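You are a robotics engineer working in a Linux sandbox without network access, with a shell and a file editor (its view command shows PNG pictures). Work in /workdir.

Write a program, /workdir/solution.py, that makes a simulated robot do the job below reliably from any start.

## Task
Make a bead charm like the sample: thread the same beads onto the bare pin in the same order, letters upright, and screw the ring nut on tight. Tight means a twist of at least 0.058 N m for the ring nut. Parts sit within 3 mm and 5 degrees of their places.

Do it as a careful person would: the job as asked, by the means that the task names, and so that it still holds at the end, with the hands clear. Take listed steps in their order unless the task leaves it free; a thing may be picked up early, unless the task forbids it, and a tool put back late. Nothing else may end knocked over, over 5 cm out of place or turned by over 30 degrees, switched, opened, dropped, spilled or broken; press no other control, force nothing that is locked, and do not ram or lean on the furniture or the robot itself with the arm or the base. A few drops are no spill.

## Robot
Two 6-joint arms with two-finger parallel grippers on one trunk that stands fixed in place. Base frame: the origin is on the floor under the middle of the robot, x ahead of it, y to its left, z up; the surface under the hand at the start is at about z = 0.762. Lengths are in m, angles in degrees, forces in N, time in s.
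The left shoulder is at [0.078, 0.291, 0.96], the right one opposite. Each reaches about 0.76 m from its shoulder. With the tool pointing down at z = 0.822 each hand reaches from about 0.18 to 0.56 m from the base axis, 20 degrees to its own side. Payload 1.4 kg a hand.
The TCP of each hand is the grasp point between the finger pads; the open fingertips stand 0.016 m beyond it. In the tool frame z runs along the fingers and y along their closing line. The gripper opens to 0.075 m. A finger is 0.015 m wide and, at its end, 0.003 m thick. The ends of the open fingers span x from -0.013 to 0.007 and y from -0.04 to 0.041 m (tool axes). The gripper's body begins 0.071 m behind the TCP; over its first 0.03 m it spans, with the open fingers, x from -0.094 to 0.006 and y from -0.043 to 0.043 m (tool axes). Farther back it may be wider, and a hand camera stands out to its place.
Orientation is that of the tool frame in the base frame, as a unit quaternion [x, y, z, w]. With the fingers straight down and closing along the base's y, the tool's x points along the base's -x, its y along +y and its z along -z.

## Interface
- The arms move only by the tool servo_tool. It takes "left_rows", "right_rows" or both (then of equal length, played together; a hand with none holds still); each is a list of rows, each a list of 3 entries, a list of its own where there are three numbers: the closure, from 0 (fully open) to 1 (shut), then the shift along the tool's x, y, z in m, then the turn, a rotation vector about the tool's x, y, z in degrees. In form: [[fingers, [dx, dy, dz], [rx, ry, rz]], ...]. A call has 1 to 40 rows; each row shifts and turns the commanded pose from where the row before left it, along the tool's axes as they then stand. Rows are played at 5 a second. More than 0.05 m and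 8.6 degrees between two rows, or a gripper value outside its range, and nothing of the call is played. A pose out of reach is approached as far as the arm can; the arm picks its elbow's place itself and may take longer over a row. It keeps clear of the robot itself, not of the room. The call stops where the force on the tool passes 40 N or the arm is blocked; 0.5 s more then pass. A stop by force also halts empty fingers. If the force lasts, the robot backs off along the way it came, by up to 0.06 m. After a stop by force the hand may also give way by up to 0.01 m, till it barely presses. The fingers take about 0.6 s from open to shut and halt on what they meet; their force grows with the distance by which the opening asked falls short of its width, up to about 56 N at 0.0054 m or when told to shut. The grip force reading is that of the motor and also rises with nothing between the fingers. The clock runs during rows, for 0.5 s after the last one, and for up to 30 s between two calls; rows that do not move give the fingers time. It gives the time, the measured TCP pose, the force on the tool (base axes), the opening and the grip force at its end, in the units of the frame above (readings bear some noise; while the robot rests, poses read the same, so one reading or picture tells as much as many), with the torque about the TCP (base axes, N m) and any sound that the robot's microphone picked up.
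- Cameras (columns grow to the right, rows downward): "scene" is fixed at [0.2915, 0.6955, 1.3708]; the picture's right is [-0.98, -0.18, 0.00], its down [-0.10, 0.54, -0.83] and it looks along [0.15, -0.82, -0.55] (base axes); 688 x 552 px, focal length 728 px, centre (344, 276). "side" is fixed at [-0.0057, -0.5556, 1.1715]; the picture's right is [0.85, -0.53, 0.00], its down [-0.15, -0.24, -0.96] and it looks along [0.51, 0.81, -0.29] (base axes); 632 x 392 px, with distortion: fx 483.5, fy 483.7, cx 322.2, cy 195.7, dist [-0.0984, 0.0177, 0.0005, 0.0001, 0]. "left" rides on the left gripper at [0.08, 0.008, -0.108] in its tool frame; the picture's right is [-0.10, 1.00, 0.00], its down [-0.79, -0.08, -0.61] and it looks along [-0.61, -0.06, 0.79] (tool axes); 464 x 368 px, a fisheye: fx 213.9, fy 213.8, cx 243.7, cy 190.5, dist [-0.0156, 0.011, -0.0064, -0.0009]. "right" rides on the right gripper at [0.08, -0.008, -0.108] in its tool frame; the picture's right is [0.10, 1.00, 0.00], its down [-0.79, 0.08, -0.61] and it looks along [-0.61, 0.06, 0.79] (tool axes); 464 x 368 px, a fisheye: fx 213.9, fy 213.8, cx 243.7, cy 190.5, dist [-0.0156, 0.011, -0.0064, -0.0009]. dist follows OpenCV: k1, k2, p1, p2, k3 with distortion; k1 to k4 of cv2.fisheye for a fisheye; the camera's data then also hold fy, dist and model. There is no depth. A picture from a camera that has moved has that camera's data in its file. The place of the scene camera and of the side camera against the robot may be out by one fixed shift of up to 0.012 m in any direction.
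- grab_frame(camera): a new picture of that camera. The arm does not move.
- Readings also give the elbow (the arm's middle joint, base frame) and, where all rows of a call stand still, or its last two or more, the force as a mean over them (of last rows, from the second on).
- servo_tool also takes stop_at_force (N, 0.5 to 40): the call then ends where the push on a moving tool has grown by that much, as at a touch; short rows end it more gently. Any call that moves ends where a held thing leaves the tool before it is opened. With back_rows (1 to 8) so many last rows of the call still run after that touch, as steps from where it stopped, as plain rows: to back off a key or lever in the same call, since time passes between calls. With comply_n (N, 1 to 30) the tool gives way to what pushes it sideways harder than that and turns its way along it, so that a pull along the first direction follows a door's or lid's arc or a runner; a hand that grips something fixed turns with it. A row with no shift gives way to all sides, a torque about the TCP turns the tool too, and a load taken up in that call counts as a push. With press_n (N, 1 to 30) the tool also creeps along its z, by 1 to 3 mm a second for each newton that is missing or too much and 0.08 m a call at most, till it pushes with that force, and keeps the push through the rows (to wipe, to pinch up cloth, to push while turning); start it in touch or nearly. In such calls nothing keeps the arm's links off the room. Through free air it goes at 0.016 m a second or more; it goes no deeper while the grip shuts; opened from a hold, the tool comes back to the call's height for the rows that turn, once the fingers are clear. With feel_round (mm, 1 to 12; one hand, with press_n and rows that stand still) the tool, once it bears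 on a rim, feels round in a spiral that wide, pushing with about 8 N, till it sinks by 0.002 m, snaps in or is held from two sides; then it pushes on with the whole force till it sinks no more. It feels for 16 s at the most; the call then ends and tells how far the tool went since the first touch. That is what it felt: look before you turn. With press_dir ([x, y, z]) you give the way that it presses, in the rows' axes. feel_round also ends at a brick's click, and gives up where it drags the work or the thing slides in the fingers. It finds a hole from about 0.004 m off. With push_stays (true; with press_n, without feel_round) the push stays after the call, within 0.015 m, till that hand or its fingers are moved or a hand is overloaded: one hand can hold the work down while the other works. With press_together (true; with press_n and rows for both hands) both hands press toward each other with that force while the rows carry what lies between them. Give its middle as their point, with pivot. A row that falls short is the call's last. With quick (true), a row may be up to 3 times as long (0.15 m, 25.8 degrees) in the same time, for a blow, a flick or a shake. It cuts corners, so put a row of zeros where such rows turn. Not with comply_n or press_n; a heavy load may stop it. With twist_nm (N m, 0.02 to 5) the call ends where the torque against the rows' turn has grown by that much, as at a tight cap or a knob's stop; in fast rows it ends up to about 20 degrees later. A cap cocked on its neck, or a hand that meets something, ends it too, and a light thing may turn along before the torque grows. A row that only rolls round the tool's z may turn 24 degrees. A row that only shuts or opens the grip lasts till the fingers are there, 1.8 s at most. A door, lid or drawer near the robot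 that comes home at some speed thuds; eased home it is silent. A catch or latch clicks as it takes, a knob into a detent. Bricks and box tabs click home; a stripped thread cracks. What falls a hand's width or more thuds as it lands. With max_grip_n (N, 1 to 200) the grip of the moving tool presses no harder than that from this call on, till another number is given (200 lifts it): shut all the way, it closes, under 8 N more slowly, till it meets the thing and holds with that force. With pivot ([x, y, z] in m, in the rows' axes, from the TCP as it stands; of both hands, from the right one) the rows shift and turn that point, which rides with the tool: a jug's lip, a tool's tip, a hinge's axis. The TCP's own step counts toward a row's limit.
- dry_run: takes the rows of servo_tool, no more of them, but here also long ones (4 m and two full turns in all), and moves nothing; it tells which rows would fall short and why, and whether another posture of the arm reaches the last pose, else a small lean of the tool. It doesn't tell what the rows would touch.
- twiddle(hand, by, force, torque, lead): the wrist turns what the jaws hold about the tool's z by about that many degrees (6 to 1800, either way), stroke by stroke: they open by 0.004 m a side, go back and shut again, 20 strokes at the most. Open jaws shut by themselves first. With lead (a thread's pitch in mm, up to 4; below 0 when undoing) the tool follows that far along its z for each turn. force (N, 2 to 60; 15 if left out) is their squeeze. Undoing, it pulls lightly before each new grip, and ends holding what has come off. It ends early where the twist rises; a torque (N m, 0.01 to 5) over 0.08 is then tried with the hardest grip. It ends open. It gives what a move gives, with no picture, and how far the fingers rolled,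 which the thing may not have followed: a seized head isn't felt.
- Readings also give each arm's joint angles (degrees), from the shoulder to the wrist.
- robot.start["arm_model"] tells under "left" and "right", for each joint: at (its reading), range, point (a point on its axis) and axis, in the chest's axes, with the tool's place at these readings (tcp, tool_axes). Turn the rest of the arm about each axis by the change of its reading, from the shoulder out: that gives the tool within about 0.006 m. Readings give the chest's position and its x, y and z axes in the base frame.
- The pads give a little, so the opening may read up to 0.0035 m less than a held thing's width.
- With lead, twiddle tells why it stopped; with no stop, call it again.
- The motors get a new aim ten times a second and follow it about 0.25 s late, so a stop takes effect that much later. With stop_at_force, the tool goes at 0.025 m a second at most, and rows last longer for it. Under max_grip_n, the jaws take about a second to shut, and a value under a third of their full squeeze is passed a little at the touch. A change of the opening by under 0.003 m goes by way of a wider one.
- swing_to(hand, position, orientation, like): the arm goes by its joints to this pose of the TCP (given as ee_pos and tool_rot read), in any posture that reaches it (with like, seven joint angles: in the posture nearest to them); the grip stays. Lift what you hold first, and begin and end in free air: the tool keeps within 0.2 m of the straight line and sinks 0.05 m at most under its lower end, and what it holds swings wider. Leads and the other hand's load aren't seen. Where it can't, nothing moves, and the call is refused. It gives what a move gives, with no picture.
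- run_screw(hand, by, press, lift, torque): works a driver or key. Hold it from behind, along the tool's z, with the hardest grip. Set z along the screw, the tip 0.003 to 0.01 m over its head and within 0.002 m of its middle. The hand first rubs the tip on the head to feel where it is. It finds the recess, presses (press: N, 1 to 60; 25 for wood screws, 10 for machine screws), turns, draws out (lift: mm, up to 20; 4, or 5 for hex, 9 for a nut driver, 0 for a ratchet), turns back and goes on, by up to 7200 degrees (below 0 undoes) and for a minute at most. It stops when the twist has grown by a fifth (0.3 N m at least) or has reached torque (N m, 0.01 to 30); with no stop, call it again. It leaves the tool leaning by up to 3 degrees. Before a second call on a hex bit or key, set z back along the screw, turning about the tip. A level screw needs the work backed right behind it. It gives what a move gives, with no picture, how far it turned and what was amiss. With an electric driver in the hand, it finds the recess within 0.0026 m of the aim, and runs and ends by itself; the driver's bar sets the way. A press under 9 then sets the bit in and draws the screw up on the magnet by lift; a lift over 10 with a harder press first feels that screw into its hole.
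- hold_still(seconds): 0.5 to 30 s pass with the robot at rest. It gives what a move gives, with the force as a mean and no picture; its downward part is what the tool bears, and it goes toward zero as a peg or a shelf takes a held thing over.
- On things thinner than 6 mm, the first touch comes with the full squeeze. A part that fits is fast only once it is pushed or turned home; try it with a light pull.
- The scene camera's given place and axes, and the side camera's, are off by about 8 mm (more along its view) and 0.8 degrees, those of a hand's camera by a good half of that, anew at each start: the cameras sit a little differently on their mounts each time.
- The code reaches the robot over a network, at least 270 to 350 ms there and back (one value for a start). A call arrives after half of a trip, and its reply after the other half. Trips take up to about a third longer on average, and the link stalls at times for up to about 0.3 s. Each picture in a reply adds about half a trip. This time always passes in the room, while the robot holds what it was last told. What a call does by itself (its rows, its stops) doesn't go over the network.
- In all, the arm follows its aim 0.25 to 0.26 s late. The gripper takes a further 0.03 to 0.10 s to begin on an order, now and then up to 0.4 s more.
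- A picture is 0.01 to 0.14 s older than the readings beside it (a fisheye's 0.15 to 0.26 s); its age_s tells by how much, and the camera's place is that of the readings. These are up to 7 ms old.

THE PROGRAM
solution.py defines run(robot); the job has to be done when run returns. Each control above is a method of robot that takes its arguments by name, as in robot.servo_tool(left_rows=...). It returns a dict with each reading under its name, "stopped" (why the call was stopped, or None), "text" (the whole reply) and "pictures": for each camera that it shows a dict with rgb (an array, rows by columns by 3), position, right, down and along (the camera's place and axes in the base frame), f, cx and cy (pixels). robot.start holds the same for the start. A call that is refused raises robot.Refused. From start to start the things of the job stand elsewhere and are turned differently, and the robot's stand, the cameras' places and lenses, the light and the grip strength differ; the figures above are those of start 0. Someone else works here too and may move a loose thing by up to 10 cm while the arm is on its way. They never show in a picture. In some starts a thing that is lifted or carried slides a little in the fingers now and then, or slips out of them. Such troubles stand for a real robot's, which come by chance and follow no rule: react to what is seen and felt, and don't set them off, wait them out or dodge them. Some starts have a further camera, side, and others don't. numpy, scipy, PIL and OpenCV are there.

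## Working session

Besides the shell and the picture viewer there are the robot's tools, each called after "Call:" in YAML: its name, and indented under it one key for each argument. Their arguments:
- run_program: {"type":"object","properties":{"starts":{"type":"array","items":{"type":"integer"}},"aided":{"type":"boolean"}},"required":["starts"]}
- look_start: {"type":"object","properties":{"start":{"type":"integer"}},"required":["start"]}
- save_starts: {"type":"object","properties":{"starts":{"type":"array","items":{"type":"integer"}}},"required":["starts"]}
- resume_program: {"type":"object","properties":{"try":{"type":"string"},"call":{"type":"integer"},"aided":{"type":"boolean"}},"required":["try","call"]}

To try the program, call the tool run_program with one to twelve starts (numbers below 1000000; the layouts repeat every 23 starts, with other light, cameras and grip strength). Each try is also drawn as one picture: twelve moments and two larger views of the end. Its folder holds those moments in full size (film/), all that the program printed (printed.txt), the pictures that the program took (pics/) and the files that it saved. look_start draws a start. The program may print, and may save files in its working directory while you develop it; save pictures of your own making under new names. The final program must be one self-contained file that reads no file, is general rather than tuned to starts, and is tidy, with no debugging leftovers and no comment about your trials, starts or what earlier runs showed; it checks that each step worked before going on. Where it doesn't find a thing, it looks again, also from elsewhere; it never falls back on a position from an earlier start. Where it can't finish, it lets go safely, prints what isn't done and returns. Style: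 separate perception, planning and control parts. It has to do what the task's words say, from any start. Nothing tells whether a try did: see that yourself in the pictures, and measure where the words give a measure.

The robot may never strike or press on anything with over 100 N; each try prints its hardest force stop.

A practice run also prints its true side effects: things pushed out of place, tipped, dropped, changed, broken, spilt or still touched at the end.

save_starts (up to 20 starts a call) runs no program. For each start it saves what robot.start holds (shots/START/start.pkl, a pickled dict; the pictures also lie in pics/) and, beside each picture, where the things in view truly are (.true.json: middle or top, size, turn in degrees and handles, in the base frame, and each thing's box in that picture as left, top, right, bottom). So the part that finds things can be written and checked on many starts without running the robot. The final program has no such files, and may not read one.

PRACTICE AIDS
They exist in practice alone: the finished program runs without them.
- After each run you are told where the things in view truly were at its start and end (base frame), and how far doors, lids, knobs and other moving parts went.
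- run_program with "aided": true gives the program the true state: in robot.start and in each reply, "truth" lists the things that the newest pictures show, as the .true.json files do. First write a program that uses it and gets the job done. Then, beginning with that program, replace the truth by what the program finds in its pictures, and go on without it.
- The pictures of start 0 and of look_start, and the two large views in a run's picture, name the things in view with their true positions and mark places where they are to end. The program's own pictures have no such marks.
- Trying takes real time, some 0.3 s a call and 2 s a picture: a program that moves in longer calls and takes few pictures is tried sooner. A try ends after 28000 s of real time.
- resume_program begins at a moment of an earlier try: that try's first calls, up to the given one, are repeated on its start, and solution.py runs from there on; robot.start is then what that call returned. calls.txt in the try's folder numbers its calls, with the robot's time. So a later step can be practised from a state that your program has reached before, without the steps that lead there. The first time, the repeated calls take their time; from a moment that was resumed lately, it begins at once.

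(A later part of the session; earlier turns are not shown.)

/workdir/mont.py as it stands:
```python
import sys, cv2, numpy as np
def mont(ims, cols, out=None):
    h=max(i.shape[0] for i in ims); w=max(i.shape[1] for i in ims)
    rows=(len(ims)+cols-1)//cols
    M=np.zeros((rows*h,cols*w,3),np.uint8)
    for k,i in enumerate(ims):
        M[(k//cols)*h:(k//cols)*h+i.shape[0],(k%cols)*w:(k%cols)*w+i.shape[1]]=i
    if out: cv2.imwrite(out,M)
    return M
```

View /workdir/v/scene0.png

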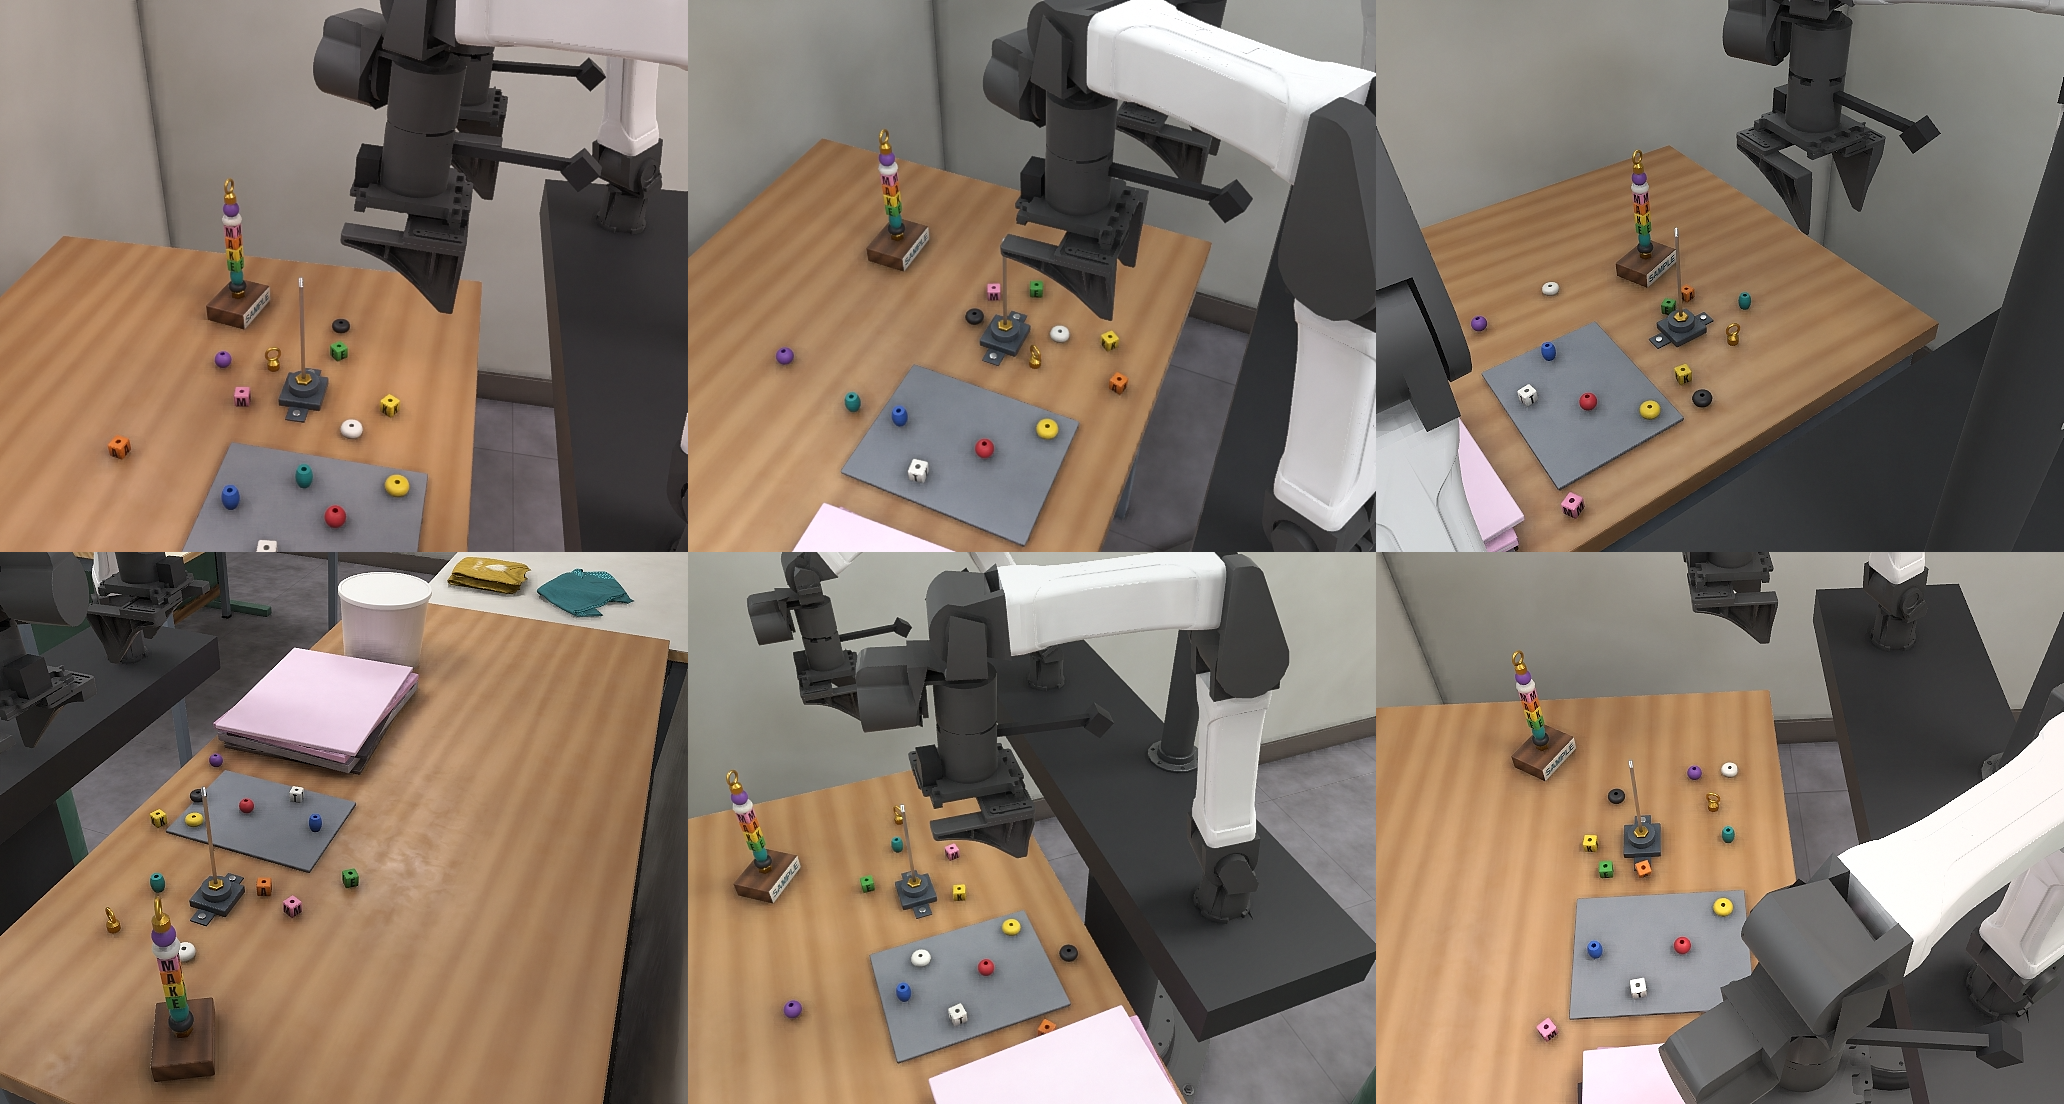

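View /workdir/v/scene1.png

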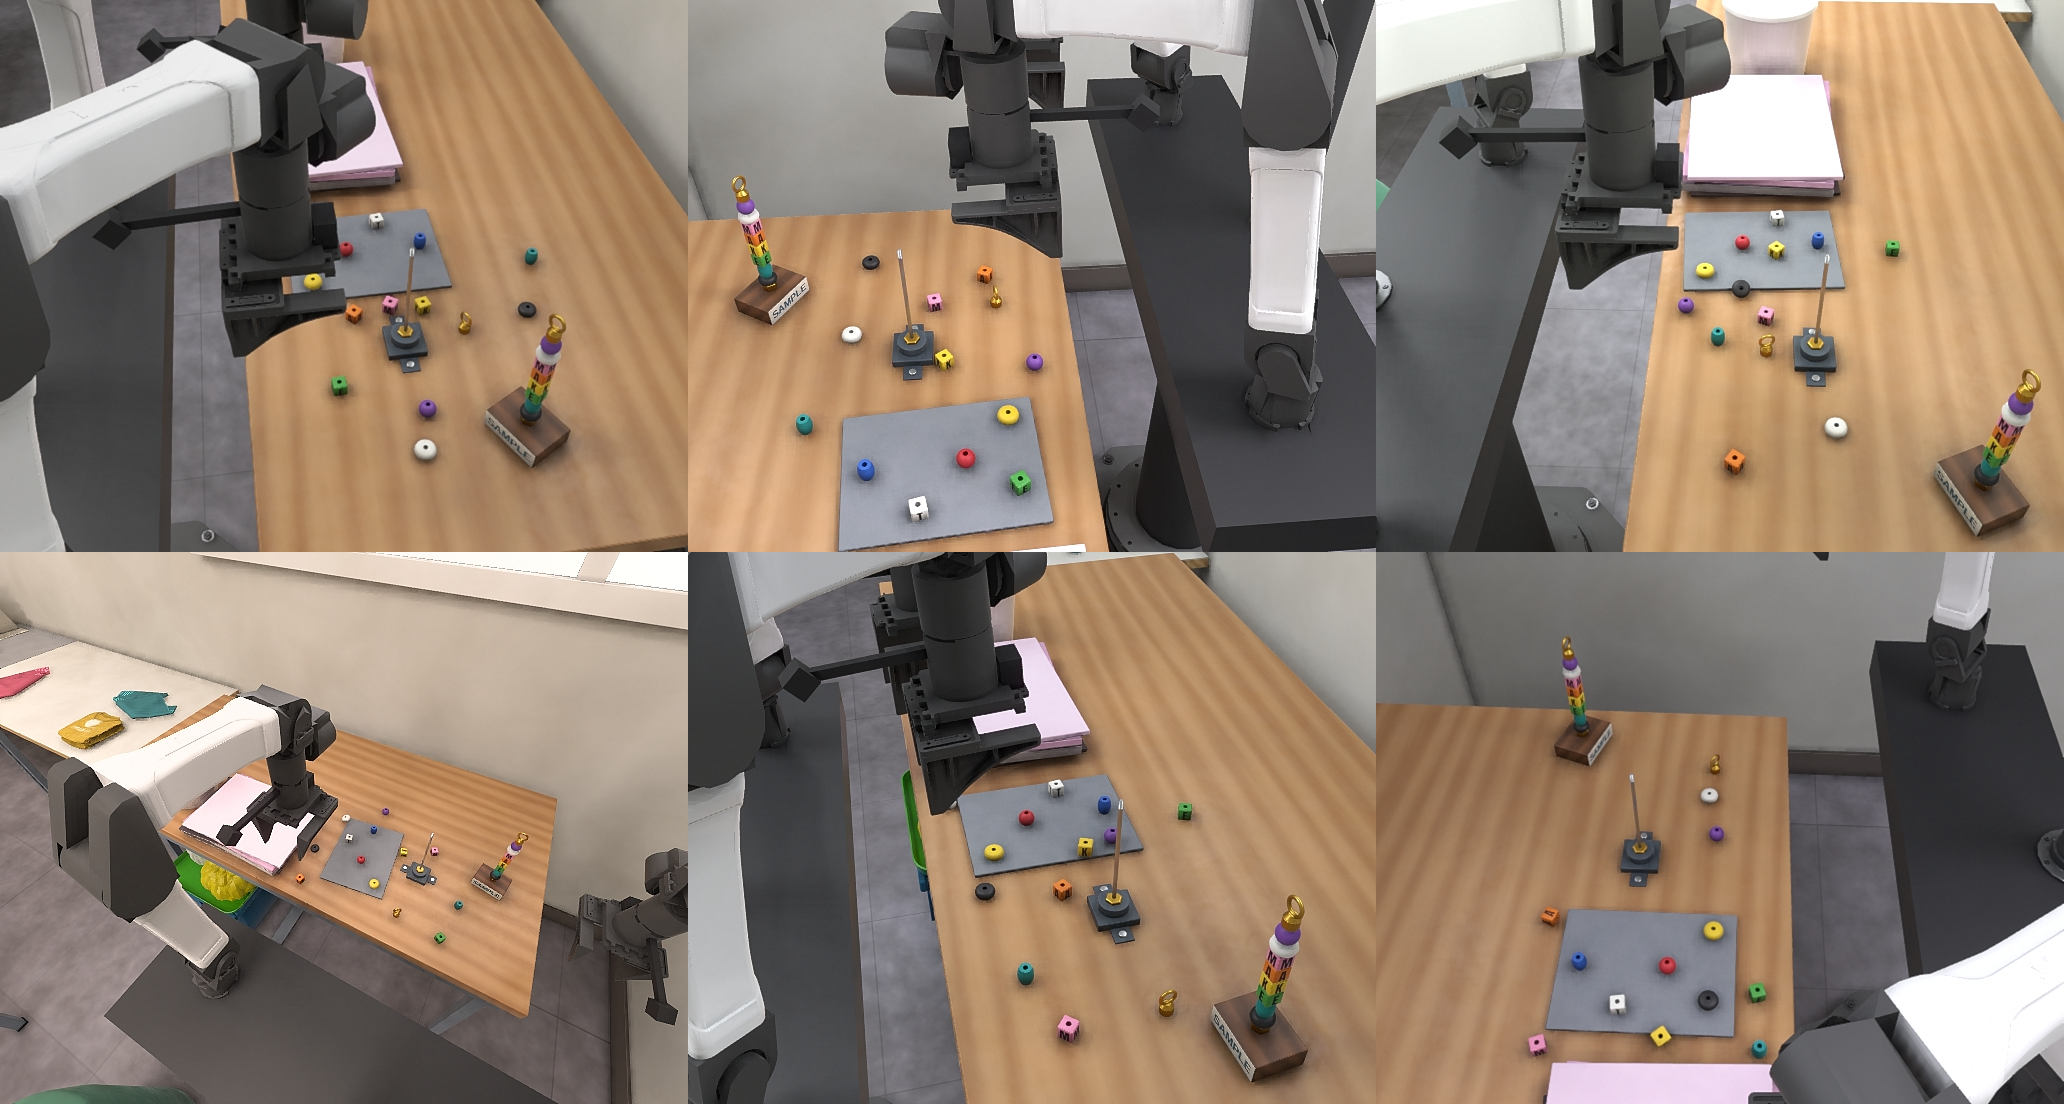

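View /workdir/v/scene2.png

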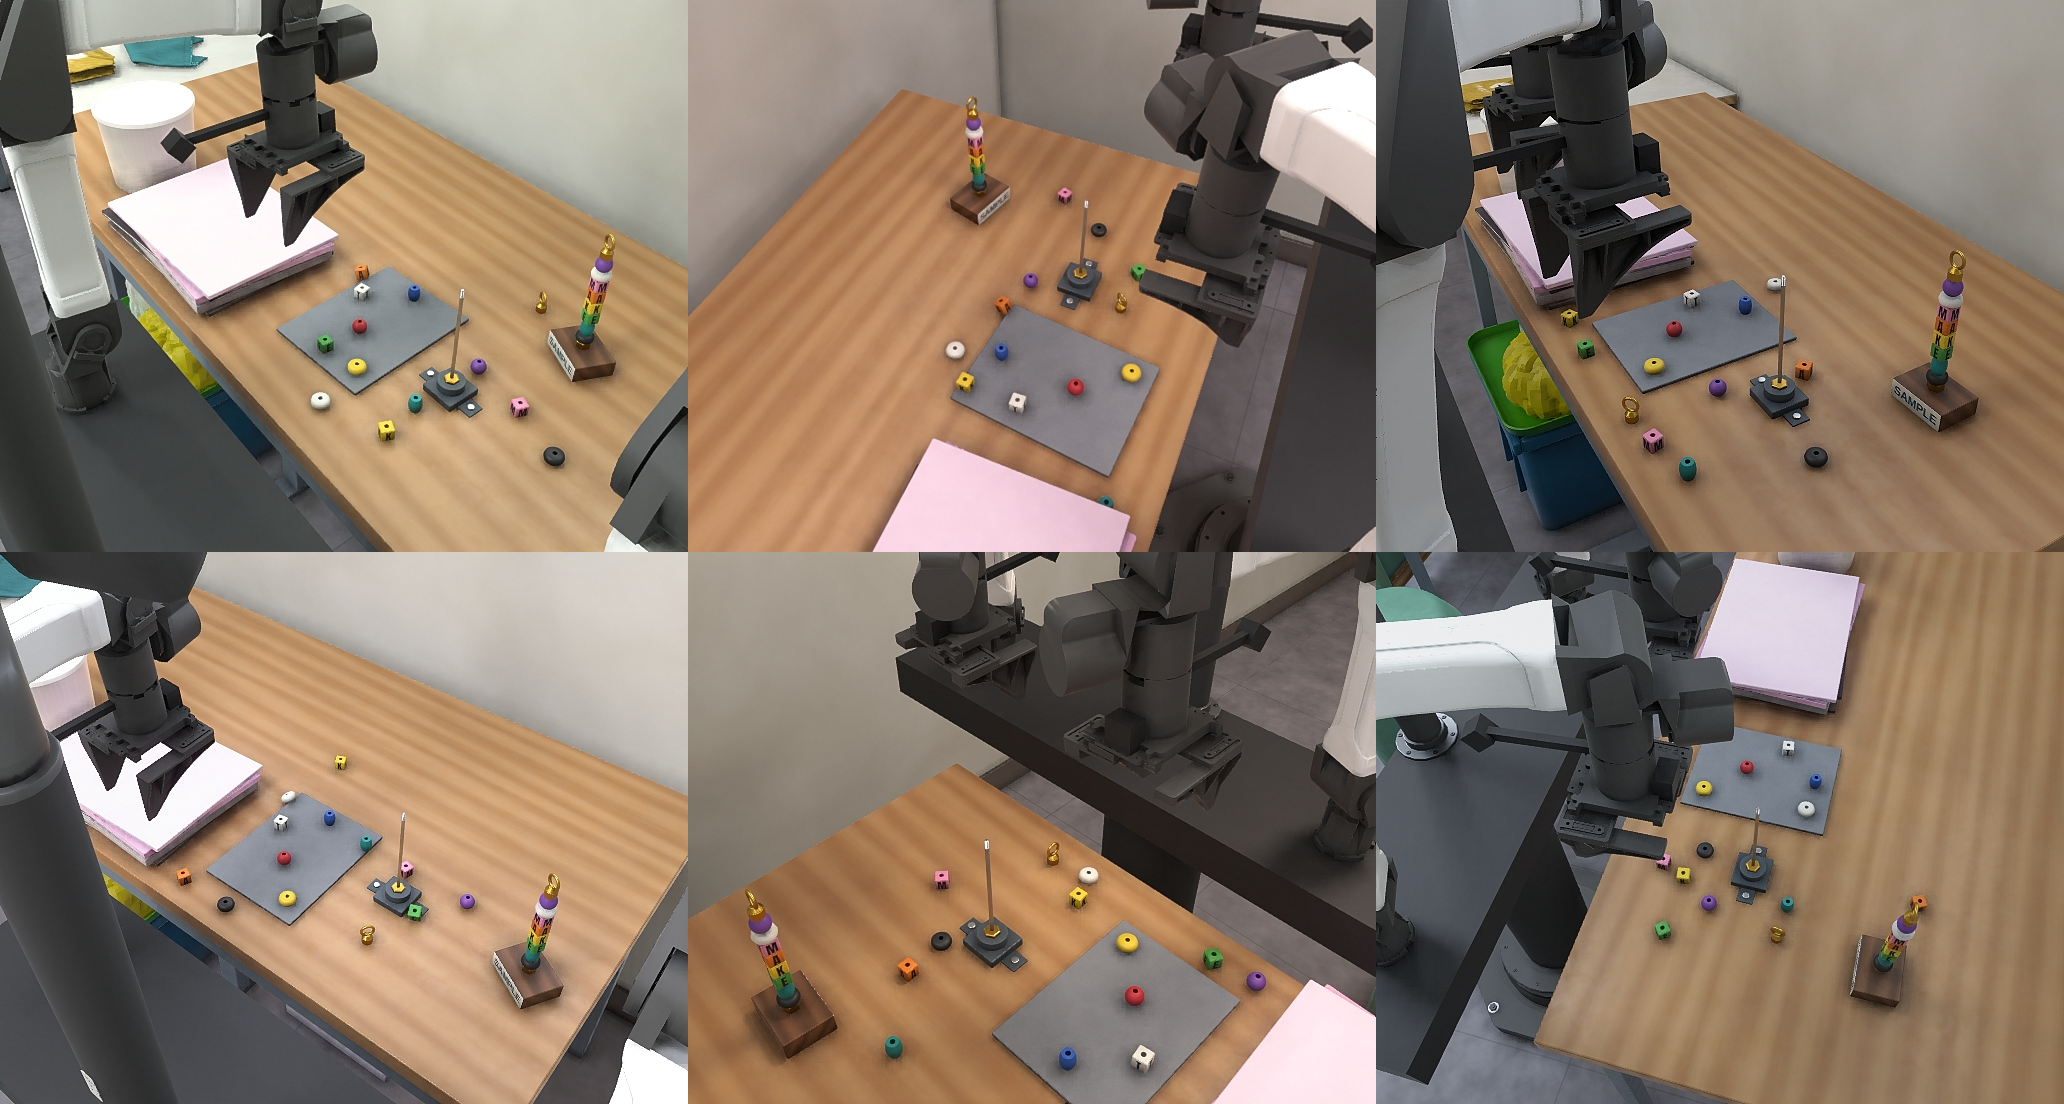

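View /workdir/v/scene3.png

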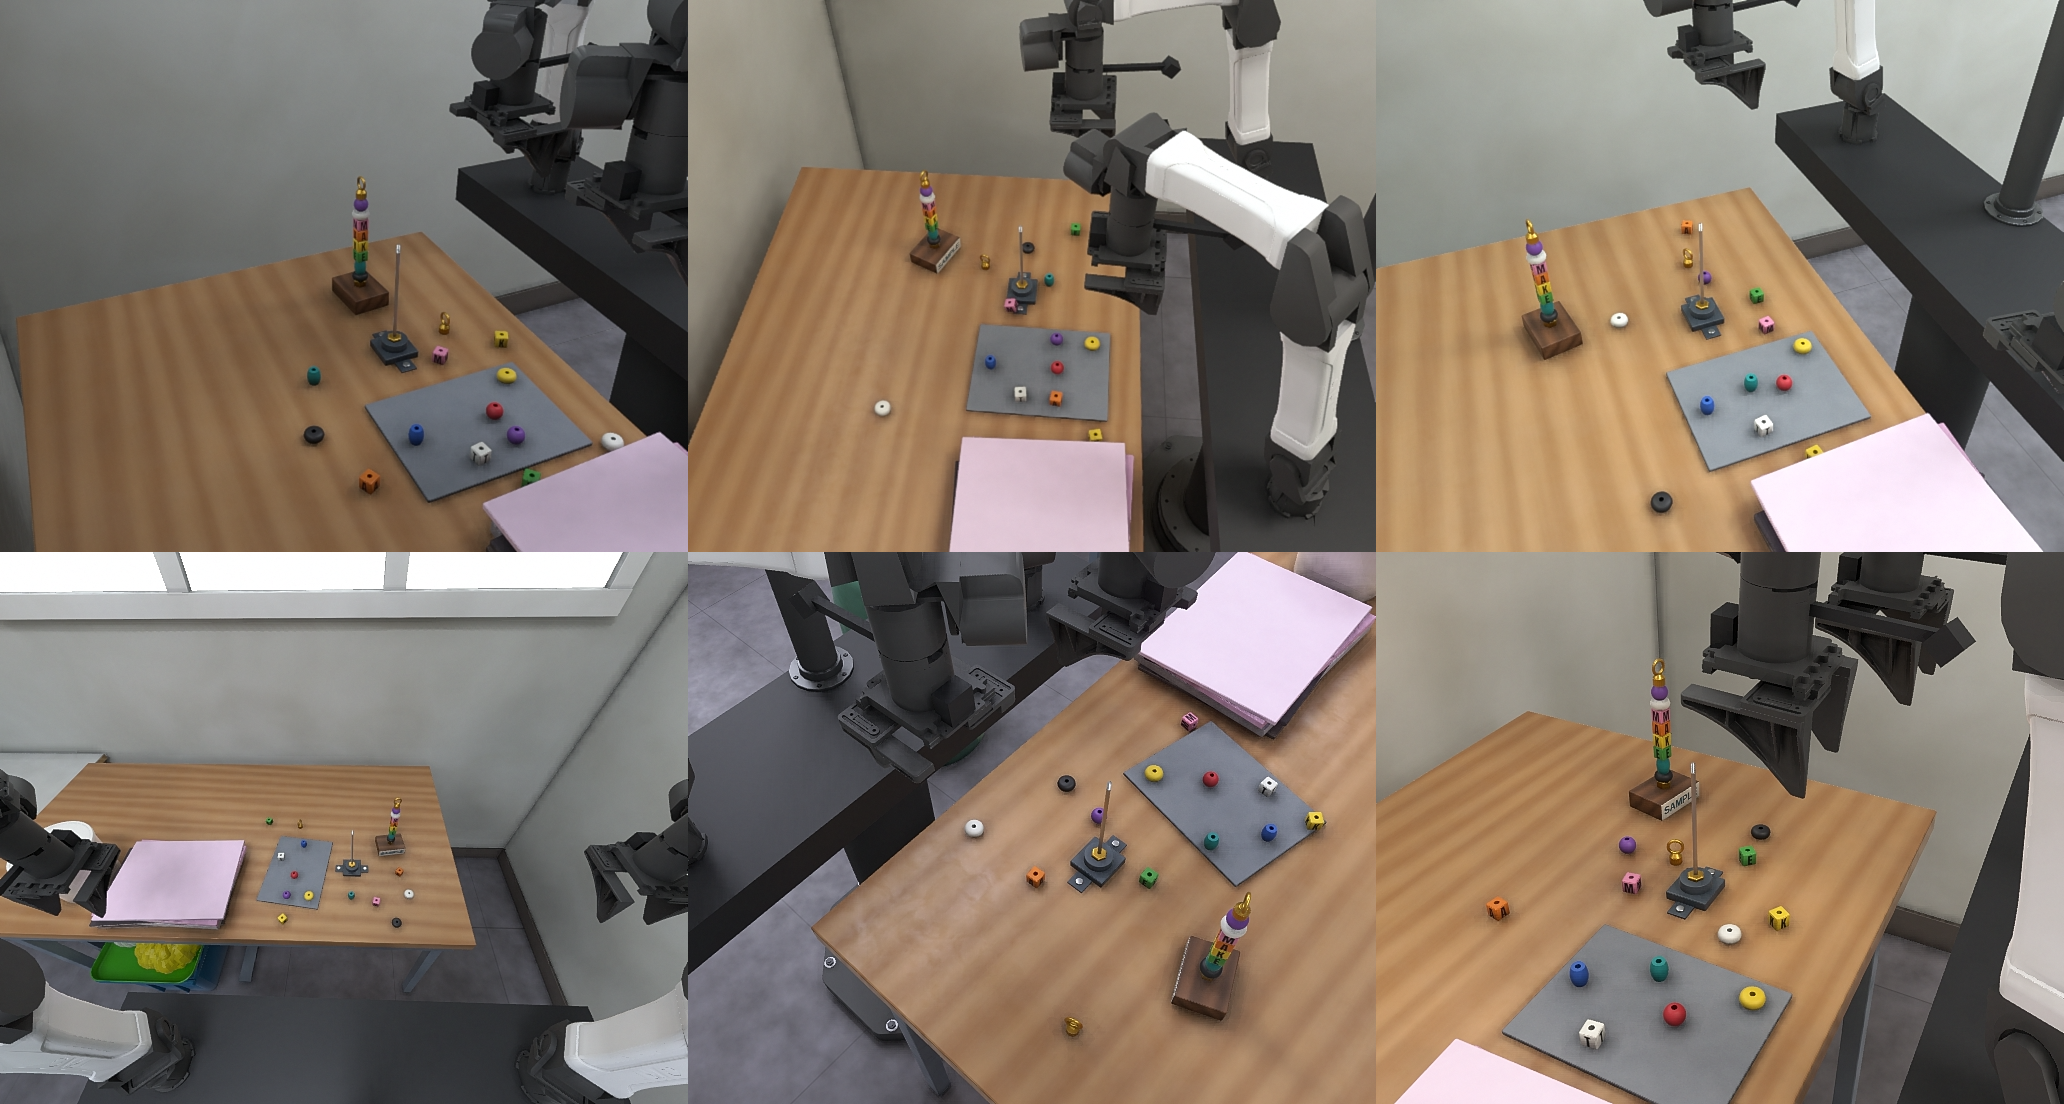

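```bash
cd /workdir; cat > tr.py <<'E'
import json,pickle,numpy as np
def truth(s):
    d={}
    for c in ['scene','left','right','side']:
        try:
            for t in json.load(open(f'shots/{s}/pics/000_{c}.true.json'))['things']: d[t['name']]=t
        except FileNotFoundError: pass
    return d
def start(s): return pickle.load(open(f'shots/{s}/start.pkl','rb'))
E
python3 -c "
from tr import *
names=set()
need=['black disc bead','teal barrel bead','green letter bead','yellow letter bead','orange letter bead','pink letter bead','white disc bead','purple round bead','ring nut']
for s in range(40):
    d=truth(s); names|=set(d)
    st=start(s)
    if s<23:
      print(s,' '.join('%s(%d,%d%s)'%(n[:2],d[n]['centre'][0]*1000,d[n]['centre'][1]*1000,(',t%d'%d[n]['tilt']) if d[n]['tilt'] else '') for n in need if n in d), [n for n in need if n not in d])
      print('    ',list(st['pictures']),st['left_ee_pos'],st['right_ee_pos'],st['pictures']['scene']['position'],round(st['pictures']['scene']['f']),[ (n,d[n]['centre'],d[n]['yaw']) for n in d if 'board' in n or 'pin' in n or 'sample' in n])
print(names)
"
```

```text
0 bl(441,-86) te(426,196) gr(432,-27) ye(352,63) or(640,189) pi(530,83) wh(391,107) pu(576,20) ri(510,13) []
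     ['scene', 'right', 'left', 'side'] [0.2983, 0.1554, 1.0224] [0.2613, -0.0782, 1.0233] [0.2915 0.6955 1.3708] 728 [('pink letter bead', [0.53, 0.083, 0.771], -170.0), ('charm pin', [0.46, 0.055, 0.855], -90.0), ('bead board', [0.411, 0.239, 0.765], -91.0), ('sample charm', [0.593, -0.102, 0.866], -101.0)]
1 bl(512,40) te(583,231) gr(454,-39) ye(330,13) or(297,75) pi(506,-10) wh(395,25) pu(701,201) ri(407,81) []
     ['scene', 'right', 'left', 'side'] [0.2974, 0.1535, 1.0225] [0.2639, -0.0645, 1.0237] [0.1889 0.6632 1.5185] 758 [('pink letter bead', [0.506, -0.01, 0.771], 25.0), ('charm pin', [0.46, 0.055, 0.855], -90.0), ('bead board', [0.435, 0.23, 0.765], -90.0)]
2 bl(334,-40) te(447,-199) gr(505,-104) ye(381,-43) or(515,-142) pi(291,162) wh(652,13) pu(638,131) ri(397,-138) []
     ['scene', 'right', 'left', 'side'] [0.3081, 0.3013, 1.0218] [0.2796, -0.1812, 1.0224] [-0.1697  0.3105  1.4248] 691 [('pink letter bead', [0.291, 0.162, 0.771], 28.0), ('charm pin', [0.46, -0.095, 0.855], -90.0)]
3 bl(327,79) te(380,-108) gr(604,-1) ye(302,11) or(509,-60) pi(558,-79) wh(473,-193) pu(300,177) ri(370,-190) []
     ['scene', 'right', 'left', 'side'] [0.2691, 0.0558, 1.022] [0.316, -0.2318, 1.0228] [ 0.8606 -0.6739  1.4081] 733 [('pink letter bead', [0.558, -0.079, 0.771], -24.0), ('charm pin', [0.46, -0.095, 0.855], -90.0), ('bead board', [0.435, 0.08, 0.765], -90.0), ('sample charm', [0.541, -0.3, 0.866], -60.0)]
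4 bl(244,241) te(414,-49) gr(474,17) ye(351,83) or(317,342) pi(337,-4) wh(434,182) pu(603,199) ri(396,-114) []
     ['scene', 'right', 'left', 'side'] [0.321, 0.234, 1.0224] [0.401, -0.2962, 0.8851] [0.5047 0.7626 1.5118] 680 [('pink letter bead', [0.337, -0.004, 0.771], -170.0), ('bead board', [0.385, 0.23, 0.765], -90.0), ('charm pin', [0.41, 0.055, 0.855], -90.0), ('sample charm', [0.61, -0.051, 0.866], -127.0)]
5 bl(499,-79) te(339,6) gr(509,53) ye(532,8) or(458,58,t20) pi(571,279) wh(328,-119) pu(382,-114) ri(357,-52) []
     ['scene', 'right', 'left', 'side'] [0.2703, 0.4514, 1.0194] [0.2898, -0.162, 1.0227] [0.3772 0.645  1.6335] 758 [('pink letter bead', [0.571, 0.279, 0.771], 39.0), ('charm pin', [0.46, 0.005, 0.855], -90.0)]
6 bl(637,85) te(673,180) gr(365,-7) ye(496,110) or(401,109) pi(452,117) wh(451,-110) pu(465,-56) ri(544,66) []
     ['scene', 'right', 'left', 'side'] [0.2838, 0.1743, 1.0229] [0.2593, -0.0914, 1.023] [ 0.2861 -0.5651  1.5397] 758 [('pink letter bead', [0.452, 0.117, 0.771], -123.0), ('charm pin', [0.46, 0.055, 0.855], -90.0), ('bead board', [0.435, 0.23, 0.765], -90.0), ('sample charm', [0.575, -0.099, 0.866], -61.0)]
7 bl(527,-71) te(582,220) gr(337,320) ye(420,130) or(362,-28) pi(433,24) wh(542,74) pu(306,143) ri(349,25) []
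     ['scene', 'right', 'left', 'side'] [0.2904, 0.1665, 1.0242] [0.26, -0.0908, 1.0229] [0.3647 0.782  1.4981] 758 [('pink letter bead', [0.433, 0.024, 0.771], -77.0), ('charm pin', [0.46, 0.105, 0.855], -90.0), ('bead board', [0.422, 0.286, 0.765], -86.0)]
8 bl(416,115,t35) te(388,25) gr(636,206) ye(466,189) or(412,-157) pi(450,65) wh(528,-106) pu(343,81) ri(450,9) []
     ['scene', 'right', 'left', 'side'] [0.2569, 0.4677, 1.0202] [0.2606, -0.0791, 1.0237] [ 0.4191 -0.6062  1.4598] 725 [('pink letter bead', [0.45, 0.065, 0.771], 68.0), ('charm pin', [0.51, 0.005, 0.855], -90.0)]
9 bl(450,338) te(466,-61) gr(367,-45) ye(552,113,t90) or(347,319) pi(595,40) wh(588,312,t24) pu(670,218) ri(376,65) []
     ['scene', 'right', 'left', 'side'] [0.2759, 0.2816, 1.0218] [0.3941, -0.3006, 0.8886] [0.0346 0.0432 1.4848] 319 [('pink letter bead', [0.595, 0.04, 0.771], 119.0), ('sample charm', [0.571, -0.118, 0.866], -103.0), ('bead board', [0.498, 0.208, 0.765], -83.0)]
10 bl(316,22) te(337,-119) gr(610,108) ye(455,62) or(409,-1) pi(365,-198) wh(294,210) pu(495,75) ri(473,-194) []
     ['scene', 'right', 'left', 'side'] [0.2494, 0.1146, 1.0219] [0.2646, -0.0758, 1.0227] [ 0.2397 -0.6605  1.429 ] 755 [('pink letter bead', [0.365, -0.198, 0.771], -42.0), ('charm pin', [0.46, -0.045, 0.855], -90.0), ('bead board', [0.42, 0.138, 0.765], -90.0), ('sample charm', [0.549, -0.249, 0.866], -83.0)]
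11 bl(405,173) te(343,232) gr(346,159) ye(458,222,t22) or(618,62,t90) pi(601,237) wh(420,-163) pu(406,-88) ri(414,-219) []
     ['scene', 'right', 'left', 'side'] [0.2631, 0.4615, 1.0195] [0.2613, -0.4645, 1.0215] [0.3858 0.6079 1.6261] 758 [('pink letter bead', [0.601, 0.237, 0.771], -69.0)]
12 bl(482,-50) te(403,111) gr(376,267) ye(346,100) or(520,364,t20) pi(505,26) wh(313,192) pu(517,110) ri(682,142) []
     ['scene', 'right', 'left', 'side'] [0.2955, 0.2605, 1.0217] [0.3995, -0.297, 0.8847] [-0.0601 -0.3617  1.4916] 758 [('pink letter bead', [0.505, 0.026, 0.771], 67.0), ('bead board', [0.463, 0.267, 0.765], -86.0), ('charm pin', [0.46, 0.105, 0.855], -90.0)]
13 bl(470,-152) te(311,251) gr(386,-94) ye(532,177) or(542,44,t22) pi(546,-197) wh(571,134) pu(526,-15) ri(390,-26) []
     ['scene', 'right', 'left', 'side'] [0.2479, 0.1105, 1.0225] [0.3026, -0.1612, 1.0258] [0.2696 0.5206 1.5437] 658 [('pink letter bead', [0.546, -0.197, 0.771], 163.0), ('charm pin', [0.46, -0.045, 0.855], -90.0), ('bead board', [0.426, 0.123, 0.765], -94.0)]
14 bl(490,-149) te(360,-100) gr(343,156) ye(349,233) or(562,-22) pi(347,-42) wh(643,169) pu(453,2) ri(344,11) []
     ['scene', 'right', 'left', 'side'] [0.2894, 0.1708, 1.023] [0.2619, -0.0745, 1.0235] [ 0.1212 -0.612   1.3525] 758 [('pink letter bead', [0.347, -0.042, 0.771], -168.0), ('charm pin', [0.51, -0.045, 0.855], -90.0), ('bead board', [0.485, 0.13, 0.765], -90.0)]
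15 bl(293,292) te(509,200) gr(446,64,t19) ye(645,358) or(290,377) pi(508,124) wh(520,370,t35) pu(512,18) ri(371,94) []
     ['scene', 'right', 'left', 'side'] [0.2101, 0.3258, 1.0222] [0.3993, -0.3002, 0.8846] [-0.1571 -0.2695  1.6326] 758 [('pink letter bead', [0.508, 0.124, 0.771], -16.0), ('sample charm', [0.452, -0.111, 0.866], -122.0), ('bead board', [0.435, 0.28, 0.765], -90.0)]
16 bl(453,10) te(584,87) gr(250,260) ye(288,83) or(508,17) pi(388,-65) wh(247,65) pu(242,314) ri(256,10) []
     ['scene', 'right', 'left', 'side'] [0.2789, 0.1886, 1.0223] [0.2641, -0.0652, 1.0242] [0.8097 0.4965 1.4759] 758 [('pink letter bead', [0.388, -0.065, 0.771], -131.0), ('bead board', [0.385, 0.23, 0.765], -90.0), ('charm pin', [0.41, 0.055, 0.855], -90.0)]
17 bl(384,-28) te(520,-85) gr(364,-166) ye(366,-78) or(697,-34) pi(332,-64) wh(514,79) pu(413,-110) ri(516,-133) []
     ['scene', 'right', 'left', 'side'] [0.2624, 0.0761, 1.0231] [0.303, -0.1531, 1.0265] [ 0.522  -0.4858  1.5939] 652 [('pink letter bead', [0.332, -0.064, 0.771], 87.0), ('charm pin', [0.46, -0.045, 0.855], -90.0), ('bead board', [0.435, 0.13, 0.765], -90.0), ('sample charm', [0.656, -0.147, 0.866], -90.0)]
18 bl(626,21) te(588,-77) gr(430,188) ye(312,-50) or(597,117) pi(410,-52) wh(302,174) pu(408,126) ri(371,-108) []
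     ['scene', 'right', 'left', 'side'] [0.288, 0.1678, 1.0231] [0.2549, -0.1044, 1.0228] [0.8571 0.6286 1.3894] 732 [('pink letter bead', [0.41, -0.052, 0.771], -142.0), ('charm pin', [0.46, -0.095, 0.855], -90.0), ('bead board', [0.435, 0.08, 0.765], -90.0), ('sample charm', [0.448, -0.24, 0.866], -85.0)]
19 bl(458,-200) te(413,-120) gr(371,-251) ye(322,186) or(387,127) pi(476,-58,t15) wh(660,159) pu(392,12) ri(533,-151) []
     ['scene', 'right', 'left', 'side'] [0.2611, 0.0852, 1.0228] [0.322, -0.2283, 1.0232] [0.3653 0.7446 1.8214] 758 [('pink letter bead', [0.476, -0.058, 0.773], 85.0), ('charm pin', [0.46, -0.095, 0.855], -90.0), ('bead board', [0.415, 0.068, 0.765], -91.0), ('sample charm', [0.629, -0.176, 0.866], -115.0)]
20 bl(614,235) te(450,115) gr(369,-50) ye(421,245) or(410,-258) pi(382,15) wh(580,-78) pu(429,-119) ri(440,-169) []
     ['scene', 'right', 'left', 'side'] [0.2824, 0.437, 1.0252] [0.3222, -0.2291, 1.0227] [0.7135 0.6793 1.4888] 702 [('pink letter bead', [0.382, 0.015, 0.771], -171.0), ('charm pin', [0.46, -0.045, 0.855], -90.0)]
21 bl(350,-110) te(420,6) gr(683,280) ye(351,180) or(498,-131) pi(404,-61) wh(430,-151) pu(415,179) ri(667,176) []
     ['scene', 'right', 'left', 'side'] [0.2577, 0.4661, 1.0196] [0.2648, -0.4574, 1.0192] [0.0464 0.0023 1.4863] 287 [('pink letter bead', [0.404, -0.061, 0.771], -104.0)]
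22 bl(298,126) te(505,171) gr(474,77) ye(590,289) or(366,-17) pi(363,333,t90) wh(254,-14) pu(368,111) ri(524,-135) []
     ['scene', 'right', 'left', 'side'] [0.3036, 0.1445, 1.023] [0.2597, -0.0908, 1.0222] [ 0.6618 -0.3528  1.5437] 697 [('pink letter bead', [0.363, 0.333, 0.771], 79.0), ('charm pin', [0.41, 0.055, 0.855], -90.0), ('bead board', [0.474, 0.251, 0.765], -103.0), ('sample charm', [0.603, 0.011, 0.866], -69.0)]
{'orange letter bead', 'paste tub lid', 'purple round bead', 'black disc bead', 'folder', 'green letter bead', 'yellow letter bead', 'ring nut', 'white letter bead', 'teal barrel bead', 'bead board', 'pink letter bead', 'red round bead', 'blue barrel bead', 'charm pin', 'yellow disc bead', 'paste tub', 'sample charm', 'white disc bead'}
```

```bash
cd /workdir; python3 -c "
from mont import *
a=cv2.imread('shots/23/pics/000_scene.png')
b=cv2.resize(a[100:500,90:430],None,fx=3.5,fy=3.5,interpolation=cv2.INTER_CUBIC)
cv2.imwrite('v/z.png',b)
mont([cv2.imread(f'shots/{s}/pics/000_{c}.png') for s in [0,1,2,9,11,21] for c in ['left','right']],4,'v/h.png')
"
```

```text
(no output)
```

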